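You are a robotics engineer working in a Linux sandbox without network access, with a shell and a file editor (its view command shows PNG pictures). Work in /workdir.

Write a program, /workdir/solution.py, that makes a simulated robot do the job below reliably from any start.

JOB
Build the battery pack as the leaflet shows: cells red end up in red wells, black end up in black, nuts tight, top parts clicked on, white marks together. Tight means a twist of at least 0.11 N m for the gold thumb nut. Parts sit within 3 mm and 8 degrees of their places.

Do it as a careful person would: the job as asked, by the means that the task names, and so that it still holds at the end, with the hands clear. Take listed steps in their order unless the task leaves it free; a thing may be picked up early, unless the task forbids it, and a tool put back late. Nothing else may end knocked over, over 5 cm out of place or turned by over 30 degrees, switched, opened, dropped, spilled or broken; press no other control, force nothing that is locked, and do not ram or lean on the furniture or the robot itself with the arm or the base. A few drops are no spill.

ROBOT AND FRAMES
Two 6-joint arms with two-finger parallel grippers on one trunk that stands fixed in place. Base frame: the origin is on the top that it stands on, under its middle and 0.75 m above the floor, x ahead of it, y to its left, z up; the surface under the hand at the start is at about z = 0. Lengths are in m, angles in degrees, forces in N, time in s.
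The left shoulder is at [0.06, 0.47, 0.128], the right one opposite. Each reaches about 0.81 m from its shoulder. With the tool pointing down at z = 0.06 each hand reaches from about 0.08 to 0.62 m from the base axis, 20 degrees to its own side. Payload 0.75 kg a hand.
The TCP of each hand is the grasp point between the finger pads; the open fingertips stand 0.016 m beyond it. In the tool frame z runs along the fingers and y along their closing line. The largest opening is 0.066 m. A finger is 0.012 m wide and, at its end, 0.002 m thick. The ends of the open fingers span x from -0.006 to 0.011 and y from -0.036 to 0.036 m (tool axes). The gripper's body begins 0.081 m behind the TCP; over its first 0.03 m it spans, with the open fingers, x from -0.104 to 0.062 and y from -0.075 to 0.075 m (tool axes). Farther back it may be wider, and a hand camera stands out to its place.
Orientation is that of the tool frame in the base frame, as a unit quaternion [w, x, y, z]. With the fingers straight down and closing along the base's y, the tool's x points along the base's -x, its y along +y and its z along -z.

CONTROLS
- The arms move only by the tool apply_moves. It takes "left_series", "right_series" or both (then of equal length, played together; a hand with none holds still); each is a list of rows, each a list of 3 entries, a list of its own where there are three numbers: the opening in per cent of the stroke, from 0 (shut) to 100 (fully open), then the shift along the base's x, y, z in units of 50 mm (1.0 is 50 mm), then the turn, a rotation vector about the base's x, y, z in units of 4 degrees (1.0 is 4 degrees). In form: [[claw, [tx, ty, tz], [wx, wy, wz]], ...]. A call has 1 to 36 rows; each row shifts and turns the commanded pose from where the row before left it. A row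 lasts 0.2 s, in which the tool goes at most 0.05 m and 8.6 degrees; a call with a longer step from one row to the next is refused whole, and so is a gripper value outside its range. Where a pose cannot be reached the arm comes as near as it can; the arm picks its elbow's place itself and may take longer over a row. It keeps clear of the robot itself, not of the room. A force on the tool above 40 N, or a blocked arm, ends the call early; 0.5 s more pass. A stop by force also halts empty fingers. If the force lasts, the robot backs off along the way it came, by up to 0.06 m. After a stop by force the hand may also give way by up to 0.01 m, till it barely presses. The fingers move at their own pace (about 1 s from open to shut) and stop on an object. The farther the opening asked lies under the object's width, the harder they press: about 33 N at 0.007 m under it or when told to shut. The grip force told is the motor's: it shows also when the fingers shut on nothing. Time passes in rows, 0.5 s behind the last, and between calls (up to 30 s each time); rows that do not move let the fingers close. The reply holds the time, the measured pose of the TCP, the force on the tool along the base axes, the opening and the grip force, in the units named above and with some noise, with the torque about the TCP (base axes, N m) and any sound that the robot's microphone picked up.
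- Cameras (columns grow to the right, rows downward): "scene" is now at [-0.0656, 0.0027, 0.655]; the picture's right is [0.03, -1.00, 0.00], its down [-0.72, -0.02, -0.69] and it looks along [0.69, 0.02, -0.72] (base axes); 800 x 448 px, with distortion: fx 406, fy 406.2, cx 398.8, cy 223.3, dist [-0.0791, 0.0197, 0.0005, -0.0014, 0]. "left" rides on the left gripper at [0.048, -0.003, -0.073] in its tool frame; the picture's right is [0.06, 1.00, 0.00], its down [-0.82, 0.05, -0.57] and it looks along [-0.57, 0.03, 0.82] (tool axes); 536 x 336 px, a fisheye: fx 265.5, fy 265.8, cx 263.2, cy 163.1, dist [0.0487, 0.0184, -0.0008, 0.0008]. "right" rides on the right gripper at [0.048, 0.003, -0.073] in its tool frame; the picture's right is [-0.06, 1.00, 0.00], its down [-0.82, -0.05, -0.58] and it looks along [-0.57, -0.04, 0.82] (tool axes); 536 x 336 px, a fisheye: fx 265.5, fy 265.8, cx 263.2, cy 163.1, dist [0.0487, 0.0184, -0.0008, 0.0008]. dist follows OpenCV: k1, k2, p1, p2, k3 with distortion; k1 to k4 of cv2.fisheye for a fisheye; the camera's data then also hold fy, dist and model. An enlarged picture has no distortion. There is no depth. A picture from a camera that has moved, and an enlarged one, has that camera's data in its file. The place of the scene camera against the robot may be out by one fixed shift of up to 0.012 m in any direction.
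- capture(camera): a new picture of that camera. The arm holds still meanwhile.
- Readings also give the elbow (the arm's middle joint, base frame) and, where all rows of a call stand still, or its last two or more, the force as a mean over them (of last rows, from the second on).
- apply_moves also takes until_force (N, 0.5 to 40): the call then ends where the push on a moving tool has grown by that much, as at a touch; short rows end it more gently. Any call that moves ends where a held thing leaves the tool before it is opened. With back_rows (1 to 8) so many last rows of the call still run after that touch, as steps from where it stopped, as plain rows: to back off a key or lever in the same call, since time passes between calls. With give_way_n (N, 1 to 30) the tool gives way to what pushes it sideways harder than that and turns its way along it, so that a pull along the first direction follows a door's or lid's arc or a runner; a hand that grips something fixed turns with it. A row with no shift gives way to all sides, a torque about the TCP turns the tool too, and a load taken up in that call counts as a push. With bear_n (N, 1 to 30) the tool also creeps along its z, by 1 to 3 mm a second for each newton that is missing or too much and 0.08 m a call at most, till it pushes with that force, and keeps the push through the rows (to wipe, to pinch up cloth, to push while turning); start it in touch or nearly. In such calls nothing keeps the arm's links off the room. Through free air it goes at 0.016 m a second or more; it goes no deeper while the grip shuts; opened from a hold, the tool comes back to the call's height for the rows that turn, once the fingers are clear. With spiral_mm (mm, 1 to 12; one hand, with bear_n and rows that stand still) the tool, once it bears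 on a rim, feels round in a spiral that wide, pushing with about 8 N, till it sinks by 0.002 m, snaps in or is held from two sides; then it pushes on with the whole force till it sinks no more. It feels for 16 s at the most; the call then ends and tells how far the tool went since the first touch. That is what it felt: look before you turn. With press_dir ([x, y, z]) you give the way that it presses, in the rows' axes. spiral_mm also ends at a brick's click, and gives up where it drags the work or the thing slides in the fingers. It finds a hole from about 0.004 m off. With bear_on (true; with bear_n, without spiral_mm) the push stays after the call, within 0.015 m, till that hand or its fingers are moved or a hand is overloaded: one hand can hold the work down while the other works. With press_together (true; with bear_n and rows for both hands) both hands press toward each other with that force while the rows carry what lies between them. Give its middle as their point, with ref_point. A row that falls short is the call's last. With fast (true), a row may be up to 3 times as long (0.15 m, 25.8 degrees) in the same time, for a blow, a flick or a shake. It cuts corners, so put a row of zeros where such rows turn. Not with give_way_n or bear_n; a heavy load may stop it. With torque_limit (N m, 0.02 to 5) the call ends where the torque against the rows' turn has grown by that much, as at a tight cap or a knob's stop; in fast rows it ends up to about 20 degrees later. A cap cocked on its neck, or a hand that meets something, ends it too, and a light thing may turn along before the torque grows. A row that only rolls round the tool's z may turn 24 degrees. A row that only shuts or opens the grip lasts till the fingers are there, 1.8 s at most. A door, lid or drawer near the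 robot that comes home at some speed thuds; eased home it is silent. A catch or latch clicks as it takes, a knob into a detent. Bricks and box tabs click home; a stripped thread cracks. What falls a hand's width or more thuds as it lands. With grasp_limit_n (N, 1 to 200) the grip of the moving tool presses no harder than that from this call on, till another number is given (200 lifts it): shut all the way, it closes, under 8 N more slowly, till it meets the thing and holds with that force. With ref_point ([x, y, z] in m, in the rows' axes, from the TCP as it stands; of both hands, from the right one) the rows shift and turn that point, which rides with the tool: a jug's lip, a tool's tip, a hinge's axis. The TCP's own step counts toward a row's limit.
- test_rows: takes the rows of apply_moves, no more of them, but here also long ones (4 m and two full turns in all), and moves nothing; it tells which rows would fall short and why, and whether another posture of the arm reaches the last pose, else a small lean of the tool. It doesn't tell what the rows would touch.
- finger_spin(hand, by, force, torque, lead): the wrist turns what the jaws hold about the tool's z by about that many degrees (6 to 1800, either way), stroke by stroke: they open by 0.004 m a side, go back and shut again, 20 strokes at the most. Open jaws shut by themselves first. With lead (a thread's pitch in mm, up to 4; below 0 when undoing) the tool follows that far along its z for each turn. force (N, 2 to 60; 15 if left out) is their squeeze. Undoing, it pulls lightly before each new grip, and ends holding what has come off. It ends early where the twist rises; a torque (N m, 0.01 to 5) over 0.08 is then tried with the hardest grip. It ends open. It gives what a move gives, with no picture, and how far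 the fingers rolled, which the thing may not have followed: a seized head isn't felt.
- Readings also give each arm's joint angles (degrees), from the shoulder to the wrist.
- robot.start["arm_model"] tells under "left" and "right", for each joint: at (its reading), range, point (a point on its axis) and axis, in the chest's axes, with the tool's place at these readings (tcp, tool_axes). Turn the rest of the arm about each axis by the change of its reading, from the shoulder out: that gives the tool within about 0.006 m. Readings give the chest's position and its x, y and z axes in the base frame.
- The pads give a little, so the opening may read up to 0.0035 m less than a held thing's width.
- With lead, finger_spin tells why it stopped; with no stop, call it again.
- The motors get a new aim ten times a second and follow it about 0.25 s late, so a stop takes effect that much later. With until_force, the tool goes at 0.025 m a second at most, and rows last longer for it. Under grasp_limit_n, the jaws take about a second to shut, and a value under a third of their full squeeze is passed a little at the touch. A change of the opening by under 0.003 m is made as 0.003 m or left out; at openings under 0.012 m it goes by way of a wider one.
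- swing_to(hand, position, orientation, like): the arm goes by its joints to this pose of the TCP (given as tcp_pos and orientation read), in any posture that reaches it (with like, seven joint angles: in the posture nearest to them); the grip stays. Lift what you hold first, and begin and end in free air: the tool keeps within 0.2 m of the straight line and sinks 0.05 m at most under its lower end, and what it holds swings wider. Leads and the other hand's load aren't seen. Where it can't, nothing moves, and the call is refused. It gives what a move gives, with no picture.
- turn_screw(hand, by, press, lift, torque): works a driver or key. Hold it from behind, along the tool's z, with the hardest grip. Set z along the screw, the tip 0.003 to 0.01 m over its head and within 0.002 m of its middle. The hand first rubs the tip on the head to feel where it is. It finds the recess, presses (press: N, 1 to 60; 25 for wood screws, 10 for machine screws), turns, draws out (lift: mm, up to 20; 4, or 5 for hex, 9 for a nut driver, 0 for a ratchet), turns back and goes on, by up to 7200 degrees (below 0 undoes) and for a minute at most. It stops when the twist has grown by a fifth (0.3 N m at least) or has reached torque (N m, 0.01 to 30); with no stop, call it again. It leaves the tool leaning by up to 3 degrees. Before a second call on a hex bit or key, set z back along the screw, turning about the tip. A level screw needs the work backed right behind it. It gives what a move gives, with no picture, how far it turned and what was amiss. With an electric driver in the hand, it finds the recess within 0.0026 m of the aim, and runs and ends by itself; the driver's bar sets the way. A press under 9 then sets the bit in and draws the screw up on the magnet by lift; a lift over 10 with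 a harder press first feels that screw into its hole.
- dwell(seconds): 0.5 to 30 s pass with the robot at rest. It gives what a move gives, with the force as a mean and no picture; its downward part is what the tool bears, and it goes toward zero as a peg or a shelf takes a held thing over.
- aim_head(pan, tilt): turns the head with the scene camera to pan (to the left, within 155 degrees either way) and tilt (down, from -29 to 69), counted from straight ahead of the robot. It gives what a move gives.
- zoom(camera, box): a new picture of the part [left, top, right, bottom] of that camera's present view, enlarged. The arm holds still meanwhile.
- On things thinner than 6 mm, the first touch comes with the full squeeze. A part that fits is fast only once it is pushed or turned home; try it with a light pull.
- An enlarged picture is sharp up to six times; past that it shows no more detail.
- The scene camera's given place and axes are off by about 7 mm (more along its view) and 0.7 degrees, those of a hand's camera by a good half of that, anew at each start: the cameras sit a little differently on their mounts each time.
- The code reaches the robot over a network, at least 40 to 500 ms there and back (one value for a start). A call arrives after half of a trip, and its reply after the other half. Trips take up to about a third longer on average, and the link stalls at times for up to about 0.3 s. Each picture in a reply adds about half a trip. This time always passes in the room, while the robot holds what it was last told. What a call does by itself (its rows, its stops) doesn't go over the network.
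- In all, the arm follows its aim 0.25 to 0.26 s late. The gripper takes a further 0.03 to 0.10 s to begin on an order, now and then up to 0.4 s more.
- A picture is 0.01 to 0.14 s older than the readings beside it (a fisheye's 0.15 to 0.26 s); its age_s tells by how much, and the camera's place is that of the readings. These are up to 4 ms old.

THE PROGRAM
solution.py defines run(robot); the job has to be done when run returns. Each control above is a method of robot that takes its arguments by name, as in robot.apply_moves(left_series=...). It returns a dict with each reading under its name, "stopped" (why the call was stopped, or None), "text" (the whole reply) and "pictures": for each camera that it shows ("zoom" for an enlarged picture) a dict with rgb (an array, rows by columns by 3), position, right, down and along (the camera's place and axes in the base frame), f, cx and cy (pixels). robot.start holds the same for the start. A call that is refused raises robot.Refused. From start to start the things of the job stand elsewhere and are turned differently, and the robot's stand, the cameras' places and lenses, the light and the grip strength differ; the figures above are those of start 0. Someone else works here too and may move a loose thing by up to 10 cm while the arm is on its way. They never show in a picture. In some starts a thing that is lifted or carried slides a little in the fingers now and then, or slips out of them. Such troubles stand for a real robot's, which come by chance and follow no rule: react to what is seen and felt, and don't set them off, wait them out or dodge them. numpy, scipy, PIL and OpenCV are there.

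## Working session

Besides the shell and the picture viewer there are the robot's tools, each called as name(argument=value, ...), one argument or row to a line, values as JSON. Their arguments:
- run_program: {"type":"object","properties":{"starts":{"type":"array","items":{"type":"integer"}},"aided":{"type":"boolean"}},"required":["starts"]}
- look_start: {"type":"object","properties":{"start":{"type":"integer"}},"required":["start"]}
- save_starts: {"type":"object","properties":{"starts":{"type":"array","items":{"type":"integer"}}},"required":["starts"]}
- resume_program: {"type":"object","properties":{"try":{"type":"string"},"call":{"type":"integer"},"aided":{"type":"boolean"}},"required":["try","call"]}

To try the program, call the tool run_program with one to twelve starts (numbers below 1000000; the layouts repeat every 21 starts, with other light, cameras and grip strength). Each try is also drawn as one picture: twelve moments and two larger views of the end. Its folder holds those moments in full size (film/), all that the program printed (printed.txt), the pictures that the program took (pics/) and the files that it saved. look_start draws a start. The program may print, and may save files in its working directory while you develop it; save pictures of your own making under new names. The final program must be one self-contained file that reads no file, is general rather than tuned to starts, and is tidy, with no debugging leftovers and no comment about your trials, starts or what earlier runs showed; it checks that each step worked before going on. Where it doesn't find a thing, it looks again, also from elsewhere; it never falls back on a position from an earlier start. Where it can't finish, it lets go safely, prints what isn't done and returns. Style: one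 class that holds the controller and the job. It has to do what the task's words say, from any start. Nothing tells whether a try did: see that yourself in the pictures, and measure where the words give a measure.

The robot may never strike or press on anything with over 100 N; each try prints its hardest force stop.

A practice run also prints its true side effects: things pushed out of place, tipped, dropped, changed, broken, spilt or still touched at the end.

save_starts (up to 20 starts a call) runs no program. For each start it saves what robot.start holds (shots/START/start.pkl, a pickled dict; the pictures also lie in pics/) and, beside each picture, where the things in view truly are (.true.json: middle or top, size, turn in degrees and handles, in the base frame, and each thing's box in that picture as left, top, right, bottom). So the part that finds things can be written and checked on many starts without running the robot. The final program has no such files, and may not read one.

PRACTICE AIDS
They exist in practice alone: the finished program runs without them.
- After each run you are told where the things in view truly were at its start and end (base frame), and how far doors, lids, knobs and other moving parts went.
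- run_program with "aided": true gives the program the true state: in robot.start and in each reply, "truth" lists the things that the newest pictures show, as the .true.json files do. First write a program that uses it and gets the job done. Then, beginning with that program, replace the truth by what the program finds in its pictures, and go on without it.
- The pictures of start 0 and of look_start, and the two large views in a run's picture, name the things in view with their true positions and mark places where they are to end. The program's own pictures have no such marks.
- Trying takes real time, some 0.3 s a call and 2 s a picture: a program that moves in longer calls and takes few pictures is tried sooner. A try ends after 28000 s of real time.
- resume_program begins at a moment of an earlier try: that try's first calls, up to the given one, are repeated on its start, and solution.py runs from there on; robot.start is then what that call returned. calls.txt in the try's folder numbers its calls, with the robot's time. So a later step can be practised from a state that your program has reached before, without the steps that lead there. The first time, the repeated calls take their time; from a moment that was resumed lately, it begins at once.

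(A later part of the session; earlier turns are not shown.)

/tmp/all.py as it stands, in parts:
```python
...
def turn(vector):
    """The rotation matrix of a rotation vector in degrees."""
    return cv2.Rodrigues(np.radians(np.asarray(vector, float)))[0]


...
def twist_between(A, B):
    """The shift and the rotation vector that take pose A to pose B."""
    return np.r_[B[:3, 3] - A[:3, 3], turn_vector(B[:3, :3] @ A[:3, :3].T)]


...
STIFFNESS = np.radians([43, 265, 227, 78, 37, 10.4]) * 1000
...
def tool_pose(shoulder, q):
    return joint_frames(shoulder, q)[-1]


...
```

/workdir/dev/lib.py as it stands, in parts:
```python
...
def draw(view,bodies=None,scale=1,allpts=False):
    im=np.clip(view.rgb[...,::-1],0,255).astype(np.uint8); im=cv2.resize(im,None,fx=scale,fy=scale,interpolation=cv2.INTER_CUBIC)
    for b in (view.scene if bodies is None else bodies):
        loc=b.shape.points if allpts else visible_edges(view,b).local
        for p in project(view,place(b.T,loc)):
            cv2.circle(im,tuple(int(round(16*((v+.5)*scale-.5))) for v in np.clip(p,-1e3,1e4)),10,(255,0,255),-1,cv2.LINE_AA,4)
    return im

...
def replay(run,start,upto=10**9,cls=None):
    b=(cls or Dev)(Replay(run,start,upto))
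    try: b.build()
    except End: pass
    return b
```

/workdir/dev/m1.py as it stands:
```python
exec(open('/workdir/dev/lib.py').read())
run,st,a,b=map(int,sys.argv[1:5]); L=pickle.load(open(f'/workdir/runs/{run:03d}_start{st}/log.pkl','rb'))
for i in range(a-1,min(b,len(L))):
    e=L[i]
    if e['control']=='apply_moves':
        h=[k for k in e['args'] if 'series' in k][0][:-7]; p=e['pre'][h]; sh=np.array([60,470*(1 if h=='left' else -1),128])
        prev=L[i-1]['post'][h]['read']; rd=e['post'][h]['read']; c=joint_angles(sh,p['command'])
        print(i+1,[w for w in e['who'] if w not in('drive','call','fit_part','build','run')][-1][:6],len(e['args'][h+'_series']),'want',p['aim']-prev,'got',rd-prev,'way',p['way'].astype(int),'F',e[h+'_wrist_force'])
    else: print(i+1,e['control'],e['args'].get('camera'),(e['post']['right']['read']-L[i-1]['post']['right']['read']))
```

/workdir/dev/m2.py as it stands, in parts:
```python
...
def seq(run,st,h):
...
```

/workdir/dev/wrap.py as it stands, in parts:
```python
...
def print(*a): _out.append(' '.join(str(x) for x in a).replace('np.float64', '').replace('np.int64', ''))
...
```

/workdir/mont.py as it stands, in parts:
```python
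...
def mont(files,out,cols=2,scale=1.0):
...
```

```bash
cd /workdir; cat > dev/m3.py <<'E'
__name__='x'
exec(open('/workdir/dev/m2.py').read())
sh,S=seq(12,9,'right'); S=[s for s in S if 'tag' in s.e]; R=turn(10*Z); T0=tool_pose(sh,S[0].q); C0=S[0].C
K=STIFFNESS/1000
A0=tool_pose(sh,S[0].q+S[0].tau/K)
for s in S:
    f=lambda t:np.r_[R@t[:3],R@t[3:]]
    print(s.e['tag'][:6].ljust(6),f(twist_between(C0,s.C))[:3].round(1),f(twist_between(T0,tool_pose(sh,s.q))).round(1),'tau',s.tau.round(2))
E
python3 dev/m3.py | tr -s ' '
```

```text
zero [0. 0. 0.] [0. 0. 0. 0. 0. 0.] tau [ 0.12 2.1 1.21 -0.12 -0.16 -0.04]
zero [0. 0. 0.] [-0. -0.4 -0.7 0. 0.1 -0. ] tau [-0.04 1.82 0.06 -0.1 0.11 -0.06]
zero [0. 0. 0.] [-0. -0.3 -0.9 0. 0.1 -0. ] tau [ 0.1 1.95 0.22 -0.11 0.17 -0.03]
zero [0. 0. 0.] [-0. -0.3 -1.1 0. 0.1 -0. ] tau [ 0.19 1.65 0.07 -0.11 0.08 -0.05]
zero [0. 0. 0.] [ 0. -0.2 -1.5 0. 0.2 0.1] tau [ 0.28 1.28 -0.1 -0.1 0.09 -0.09]
wig1.2 [0. 0. 0.] [-0.9 -0.1 -3.5 0.1 0.7 0.1] tau [ 0.14 1.64 -1.21 0.02 0.3 0.03]
wig1.2 [0. 0. 0.] [-0.1 -0.1 -3.2 0.1 0.5 0. ] tau [-0.15 0.76 0.21 0.1 0.03 0.05]
wig1.2 [0. 0. 0.] [-0. 0.6 -3.6 0.1 0.6 0.2] tau [-0.4 0.79 -0.17 0.09 0.1 0.04]
wig1.2 [0. 0. 0.] [-0.2 -0.1 -3.6 0.1 0.5 0. ] tau [-0.01 1.1 -0.55 0.1 0.25 0.02]
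wig1.2 [0. 0. 0.] [-0.4 0.1 -3.8 0.2 0.5 -0.1] tau [ 0.24 0.5 -0.91 -0.1 0.29 -0.07]
wig1.2 [0. 0. 0.] [ 0.1 0.2 -3.9 0. 0.5 0.2] tau [-0.36 0.7 -0.2 0.09 0.1 0.06]
wig4 [0. 0. 0.] [-0.1 0.9 -4.1 0.2 0.6 0.3] tau [-0.51 0.92 -1.02 0.1 0.28 0.01]
wig4 [0. 0. 0.] [-0.2 0.4 -4. 0.1 0.5 0.1] tau [-0.19 1.02 0.71 -0.05 -0.27 -0.06]
wig4 [0. 0. 0.] [-0.7 0.3 -7.2 0.1 0.7 0.1] tau [-0.07 0.55 0.69 -0.13 -0.04 -0.05]
wig4 [0. 0. 0.] [-1. 0. -6.2 0.1 0.8 0.1] tau [-0.11 1.14 0.13 0.05 -0.29 -0.02]
wig4 [0. 0. 0.] [ 0.1 -0.2 -4.9 0. 0.4 -0. ] tau [ 0.09 0.64 0.92 -0.01 -0.06 -0.01]
wig4 [0. 0. 0.] [-0.6 0.6 -6. 0.1 0.7 0.3] tau [-0.28 0.53 -0.51 0.06 0.29 -0. ]
rad [ 0.3 -0. 0. ] [-0.6 0.6 -6. 0.1 0.7 0.3] tau [ 0.12 0.13 -0.61 0.12 0.27 0.04]
rad [ 0.6 -0. 0. ] [-0.6 0.6 -6. 0.1 0.7 0.3] tau [ 0.09 0.23 -0.59 0.1 0.26 0.01]
rad [ 0.9 -0. 0. ] [-0.1 0.7 -5.1 0.1 0.7 0.3] tau [ 0.17 1.37 -1.27 0.05 0.29 0.01]
rad [ 1.2 -0. 0. ] [-0. 0.7 -4. 0.2 0.7 0.4] tau [ 0.05 1.66 -1.2 0.11 0.24 0.04]
rad [ 1.5 -0. 0. ] [ 0.5 0.7 -3.7 0.1 0.6 0.4] tau [ 0.72 1.72 -1.23 0.07 0.29 -0. ]
rad [ 1.8 -0. 0. ] [ 1. 0.4 -3. 0.1 0.6 0.4] tau [-0.13 1.42 -1.35 0.08 0.32 0.01]
rad [ 2.1 -0. 0. ] [ 1.1 0.4 -3. 0.1 0.6 0.4] tau [-0.05 1.57 -1.05 0.08 0.23 0.04]
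rad [ 2.4 -0. 0. ] [ 1.5 0.5 -3.5 0.1 0.6 0.4] tau [ 0.14 1.5 -1.29 0.07 0.31 0.01]
rad [ 2.7 -0. 0. ] [ 1.6 0.5 -3.4 0.1 0.6 0.4] tau [ 0.12 1.28 -1.33 0.1 0.28 -0. ]
rad [ 3. -0. 0.] [ 1.7 0.4 -3.4 0.1 0.6 0.4] tau [ 0.23 1.41 -1.07 0.08 0.25 0.02]
rad [ 3.3 -0. 0. ] [ 2. 0.3 -3.1 0.2 0.7 0.4] tau [ 0.02 1.49 -1.19 0.04 0.28 -0.01]
rad [ 3.6 -0. 0. ] [ 2.1 0.4 -3. 0.1 0.6 0.4] tau [-0.43 1.8 -0.98 0.06 0.25 0. ]
-rad w [ 3.3 -0. 0. ] [ 2. -0.2 -2.8 0.1 0.7 -0. ] tau [-0.13 1.43 -1.01 0.08 0.12 0.02]
-rad w [ 3. -0. 0.] [ 2.1 -0.1 -4.4 0.1 0.7 0.1] tau [-0.23 0.87 -0.7 0.07 0.25 -0.01]
-rad w [ 2.7 -0. 0. ] [ 2. -0.2 -4.5 0. 0.7 0.2] tau [ 0.26 0.59 -0.71 0.03 0.3 0.02]
-rad w [ 2.4 -0. 0. ] [ 2.3 -0.1 -4.5 0. 0.6 0.2] tau [0.02 0.06 0.6 0.07 0.18 0.04]
-rad w [ 2.1 -0. 0. ] [ 1.9 -1. -5.8 -0. 0.6 -0.2] tau [ 0.26 0.25 -0.19 -0.07 0.2 -0.03]
-rad w [ 1.8 -0. 0. ] [ 1. -0.4 -8.2 0.2 0.8 -0.5] tau [ 0.3 -0.17 0.79 -0.15 -0.15 -0.09]
-rad w [ 1.5 -0. 0. ] [ 1. -0. -8.4 0.2 0.8 -0.1] tau [ 0.13 -0.35 1.23 0.13 -0.29 0.05]
-rad w [ 1.2 -0. 0. ] [ 0.3 -0.4 -11.6 0.1 1. 0. ] tau [-0.22 -1.9 0.83 -0.09 -0.28 -0.08]
-rad w [ 0.9 -0. 0. ] [ -0.6 -0.7 -12.1 -0.1 1.3 -0.1] tau [-0.08 -0.71 -1.15 -0.12 0.21 -0.06]
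-rad w [ 0.6 -0. 0. ] [ -0.5 0.3 -11.8 0.2 1.2 0.1] tau [-0.3 -1.34 0.08 0.12 -0.27 0.03]
-rad w [ 0.3 -0. 0. ] [ -0.6 -0.2 -11.6 0.1 1.3 0.2] tau [ 0.04 -0.9 0.07 0. 0.15 -0.02]
-rad w [0. 0. 0.] [ -0.6 -0.6 -11.4 0. 1.2 -0. ] tau [ 0.28 -1.86 0.14 -0.13 0.15 -0.06]
lat [0. 0.3 0. ] [ -0.7 -0.6 -11.3 0. 1.2 -0. ] tau [-0.09 -1.53 0.18 -0.14 0.12 -0.06]
lat [0. 0.6 0. ] [ -1. -0.7 -11.3 0. 1.3 0.1] tau [ 0.5 -1.33 -1.15 -0.07 0.31 -0.05]
lat [0. 0.9 0. ] [ -0.9 0. -11.2 -0.1 1.4 -0.1] tau [ 0.28 -0.47 -1.35 -0.1 0.26 -0.05]
lat [0. 1.2 0. ] [ -0.8 0.1 -10.9 -0.1 1.4 -0.1] tau [ 0.2 -0.63 -1.29 -0.11 0.28 -0.03]
lat [0. 1.5 0. ] [ -0.8 -0.1 -10.5 -0.1 1.3 0. ] tau [ 0.29 -0.62 -1.26 -0.11 0.23 -0.02]
lat [0. 1.8 0. ] [ -0.7 -0. -10.3 -0.1 1.3 0. ] tau [ 0.39 -1.09 -1.39 -0.07 0.26 -0.02]
lat [0. 2.1 0. ] [ -0.6 -0. -10.2 -0. 1.2 0.2] tau [ 0.21 -0.47 0.91 -0.11 -0.25 -0.02]
lat [0. 2.4 0. ] [ -0.7 0.4 -10.1 -0.1 1.3 0. ] tau [ 0.38 -0.41 -1.31 -0.12 0.28 -0.05]
lat [0. 2.7 0. ] [-0.7 0.5 -9.9 -0.1 1.3 0. ] tau [ 0.32 -0.61 -1.29 -0.07 0.29 -0.02]
lat [0. 3. 0.] [-0.6 1.1 -9.7 -0.1 1.2 0.1] tau [ 0.69 -0.42 -0.99 -0.13 0.16 -0.04]
lat [0. 3.3 0. ] [-0.6 1.1 -9.6 -0.1 1.2 0.1] tau [ 0.61 0.04 0.46 -0.09 -0.17 -0.04]
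lat [0. 3.6 0. ] [-0.5 1.2 -9.5 -0.1 1.2 0.2] tau [ 0.43 -0.3 0.1 -0.11 0.07 -0.02]
-lat w [0. 3.3 0. ] [-0.4 1.7 -9.4 0.1 1.1 -0.3] tau [ 0.2 -0.55 -0.58 0.06 0.26 0.04]
-lat w [0. 3. 0.] [-0.2 2.2 -9.5 0.1 1. -0.1] tau [ 0.53 -0.71 -1.35 0.07 0.3 0.02]
-lat w [0. 2.7 0. ] [-0.3 1.7 -9.3 0.2 1.1 -0.4] tau [ 0.15 -0.58 -0.05 -0.11 -0.17 -0.04]
-lat w [0. 2.4 0. ] [-0.6 2.2 -9.4 0.1 1.2 -0. ] tau [ 0.43 -1.03 -1.6 0.08 0.31 0.03]
-lat w [0. 2.1 0. ] [-0.1 1.8 -9.5 0.1 1. 0. ] tau [ 0.02 -0.47 0.65 -0.12 -0.09 -0.07]
-lat w [0. 1.8 0. ] [ -0.6 1.6 -10.2 0.2 1.2 -0.2] tau [ 0.27 -0.71 -0.57 0.02 0.29 -0. ]
-lat w [0. 1.5 0. ] [ -0.8 1.4 -10.3 0. 1.1 -0.2] tau [-0.05 -0.98 0.58 -0.09 -0.19 -0.02]
-lat w [0. 1.2 0. ] [-1.1 1.9 -9.3 0.1 1.3 0.2] tau [-0.17 0.13 -1.22 0.1 0.28 0.04]
-lat w [0. 0.9 0. ] [ -1. 1.6 -12. -0. 1.2 0.2] tau [-0.26 -2.26 -1.01 -0.07 0.27 -0.04]
-lat w [0. 0.6 0. ] [ -1.6 2.3 -11.3 0.1 1.5 0.3] tau [-0.1 -0.47 -1.39 0.06 0.25 0.01]
-lat w [0. 0.3 0. ] [ -1. 2. -12.4 0.1 1.2 -0. ] tau [-0.49 -2.03 0.51 -0.11 -0.15 -0.04]
-lat w [0. 0. 0.] [ -1.3 1.1 -11.9 -0. 1.3 0.2] tau [ 0.62 -1.27 -1.2 -0.12 0.3 -0.06]
down3 [ 0. 0. -3.] [ -1. 0.8 -11.5 -0. 1.2 0.2] tau [-0.2 -0.31 0.37 -0.08 -0.32 -0.03]
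down3 [ 0. 0. -6.] [ 0.1 0.6 -11.8 -0.2 0.7 0.3] tau [-0.36 0.28 1.19 -0.07 -0.3 -0.04]
down3 [ 0. 0. -9.] [ 0.5 0.7 -13.2 -0.1 0.6 0.3] tau [-0.03 0.88 1.46 -0.11 -0.27 -0.02]
down3 [ 0. 0. -12.] [ 0.6 0.6 -14.7 -0.1 0.6 0.3] tau [-0.09 1.38 1.55 -0.12 -0.3 -0.05]
down3 [ 0. 0. -15.] [ -0.3 0.8 -18.6 -0.1 0.6 0.4] tau [-0. 0.48 1.23 -0.1 -0.26 -0.03]
down3 [ 0. 0. -18.] [ 0.1 0.3 -20.3 -0.1 0.6 0.3] tau [-0.42 0.85 1.21 -0.13 -0.31 -0.04]
down3 [ 0. 0. -21.] [ -0.7 0.7 -25.1 -0.1 0.6 0.3] tau [ 0.14 1.14 1.06 -0.11 -0.08 -0.03]
down3 [ 0. 0. -24.] [ -0.8 0.6 -26.7 -0.1 0.5 0.3] tau [ 0.58 1.39 1.39 -0.09 -0.28 -0.08]
up1.2 [ 0. 0. -22.8] [ -0.8 0.6 -26.9 -0.1 0.5 0.3] tau [-0.3 0.72 -0.05 -0.07 0.21 0.02]
up1.2 [ 0. 0. -21.6] [ -1.1 0.5 -27.1 -0.1 0.6 0.3] tau [ 0.07 0.78 -0.2 -0.03 0.27 -0.03]
up1.2 [ 0. 0. -20.4] [ -1.3 0.5 -27.2 -0.2 0.7 0.3] tau [ 0.29 0.41 -0.19 0.01 0.3 -0.01]
up1.2 [ 0. 0. -19.2] [ -1.9 0.3 -27.3 -0.2 1. 0.3] tau [-0.1 -0.1 -1.06 0.01 0.3 -0.02]
up1.2 [ 0. 0. -18.] [ -2.4 0.2 -27.3 -0.1 1.2 0.2] tau [ 0.24 0.44 -0.97 -0.02 0.3 -0. ]
up1.2 [ 0. 0. -16.8] [ -2.1 0.2 -25.6 -0.1 1.2 0.2] tau [-0.11 0.59 -1.2 0.04 0.3 -0.03]
up1.2 [ 0. 0. -15.6] [ -1.7 0.1 -23.6 -0.3 1.1 0.1] tau [-0.4 -0.38 -1.04 0.02 0.2 0.04]
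up1.2 [ 0. 0. -14.4] [ -2. 0. -23.7 -0.1 1.2 0.2] tau [ 0.35 -0.46 -0.98 0.05 0.29 0.03]
up4 [ 0. 0. -10.4] [ -2.8 0.1 -22.8 -0.1 1.4 0.2] tau [ 0.09 -0.12 -1.09 0.1 0.25 0.04]
up4 [ 0. 0. -6.4] [ -2.4 0.5 -18.7 -0.1 1.4 0.2] tau [-0.02 -0.91 -1.5 0.13 0.29 0.05]
up4 [ 0. 0. -2.4] [ -1.8 0.2 -13.6 -0.1 1.3 0.2] tau [-0.71 -0.24 -1.28 0.06 0.28 0. ]
up4 [0. 0. 1.6] [ -2.2 0.2 -12.3 -0.1 1.5 0.2] tau [-0.11 -1.7 -1.74 0.1 0.29 0.03]
up4 [0. 0. 5.6] [-1.7 0.3 -8. -0.1 1.5 0.1] tau [-0.4 -1.41 -1.55 0.08 0.27 0.01]
up4 [0. 0. 9.6] [-2.1 0.3 -5.9 -0.2 1.7 0.1] tau [-0.24 -1.87 -1.6 0.09 0.27 0.02]
up4 [ 0. 0. 13.6] [-2.6 0.3 -3.1 -0.1 1.9 0.2] tau [ 0.35 -2.41 -1.75 0.08 0.25 0.06]
up4 [ 0. 0. 17.6] [-1.5 0.2 2.8 -0.1 1.7 0.2] tau [ 0.03 -1.77 -1.46 0.07 0.29 0.02]
down s [ 0. 0. 13.6] [-0.5 0.5 3. -0. 1.2 0.2] tau [-0.37 -0.66 0.96 0.01 -0.31 -0. ]
down s [0. 0. 9.6] [-0.7 0.5 -0.7 -0. 1.3 0.3] tau [-0.55 -1.13 0.31 0.01 -0.21 0. ]
down s [0. 0. 5.6] [-0.5 0.7 -2.7 -0. 1.2 0.2] tau [-0.15 0. 0.7 -0.01 -0.26 0.01]
down s [0. 0. 1.6] [-0.8 0.7 -6.7 -0.1 1.1 0.3] tau [ 0.07 -0.32 1.22 -0.14 -0.31 -0.01]
down s [ 0. 0. -2.4] [-0.2 0.8 -8.4 -0. 0.8 0.4] tau [ 0.1 0.05 1.21 -0.08 -0.27 -0. ]
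down s [ 0. 0. -6.4] [ -0.7 0.6 -11.9 -0.1 0.8 0.2] tau [ 0.24 0.1 1.1 -0.11 -0.3 -0.03]
```

```bash
cd /workdir; python3 dev/m1.py 11 9 118 123; cat > dev/r2.py <<'E'
exec(open('/workdir/dev/lib.py').read())
run,st=map(int,sys.argv[1:3]); want=list(map(int,sys.argv[3:])); ims=[]
class D(Dev):
    def look(s,*a,**k):
        v=super().look(*a,**k)
        if s.n in want: ims.extend(draw(x) for x in v)
        return v
b=replay(run,st,max(want),cls=D)
mont([np.hstack([cv2.copyMakeBorder(a,0,536-448,0,0,0),b]) for a,b in zip(ims[::2],ims[1::2])],'v/a.png',1)
E
python3 dev/r2.py 11 9 105 114 126 | tail -7 | cut -c1-150
```

```text
118 nudge 3 want [ 0.    0.   -0.21 -0.21  0.12 -0.18] got [-0.02  0.16 -1.47  0.05  0.17 -0.32] way [ 1  1 -1 -1  1  1] F [2.2, 1.5, 0.9]
119 nudge 3 want [ 0.    0.47  0.   -0.24  0.5   0.3 ] got [ 0.02 -0.9   2.51 -0.1  -0.65 -0.09] way [ 1  1 -1 -1  1  1] F [-4.2, -4.3, 0.0]
120 nudge 3 want [ 0.    0.13 -0.05 -0.15  0.    0.09] got [-0.06  1.6  -3.15 -0.32  1.56  0.39] way [ 1  1 -1 -1  1  1] F [0.1, -1.6, 0.8]
121 nudge 6 want [ 0.14  1.6  -1.44  0.    0.    0.18] got [ 0.07  0.32  2.29  0.11 -2.03 -0.14] way [ 1  1 -1 -1  1  1] F [5.9, 5.3, -0.5]
122 glide 6 want [-0.34 -5.93 13.4   1.97 -8.12 -3.35] got [-0.63 -7.8  14.57  2.14 -8.69 -3.21] way [-1 -1  1  1 -1 -1] F [-16.1, -15.9, 1.3]
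123 set_ja 3 want [ 0.3   1.87 -1.17 -0.17  0.58 -0.14] got [ 0.09  0.97 -1.34 -0.32  1.28  0.43] way [-1 -1  1  1 -1 -1] F [-17.9, -16.7, -1.8]
114   look r [-0.75 -1.7  -0.04 -0.14 -0.06 -0.32] ('cell', np.float64(0.84), [-0.12, -0.5, -0.19, 0.39, -0.23, 0.29])
120     before [ 1.91  0.9  19.32] [-1.01 -0.14  0.05] F [0.1, -1.6, 0.8] open 17.0
121     gate [1.76 1.88 3.41] [-1.33  0.41 -0.28] F [5.9, 5.3, -0.5] open 17.0
122     down [ 3.23 -1.11 12.17] [ 0.99 -0.73 -0.58] F [-16.1, -15.9, 1.3] open 17.0
126   look r [ 1.38  1.21 -0.74  0.25 -0.32  0.37] ('cell', np.float64(0.33), [-2.14, -0.11, -1.28, -1.45, 0.83, -0.02])
126     seated [ 1.1  -1.22 10.89] [-0.46  0.08 -0.59] F [-8.1, -9.3, -2.1] open 26.0
(1608, 1336, 3)
```

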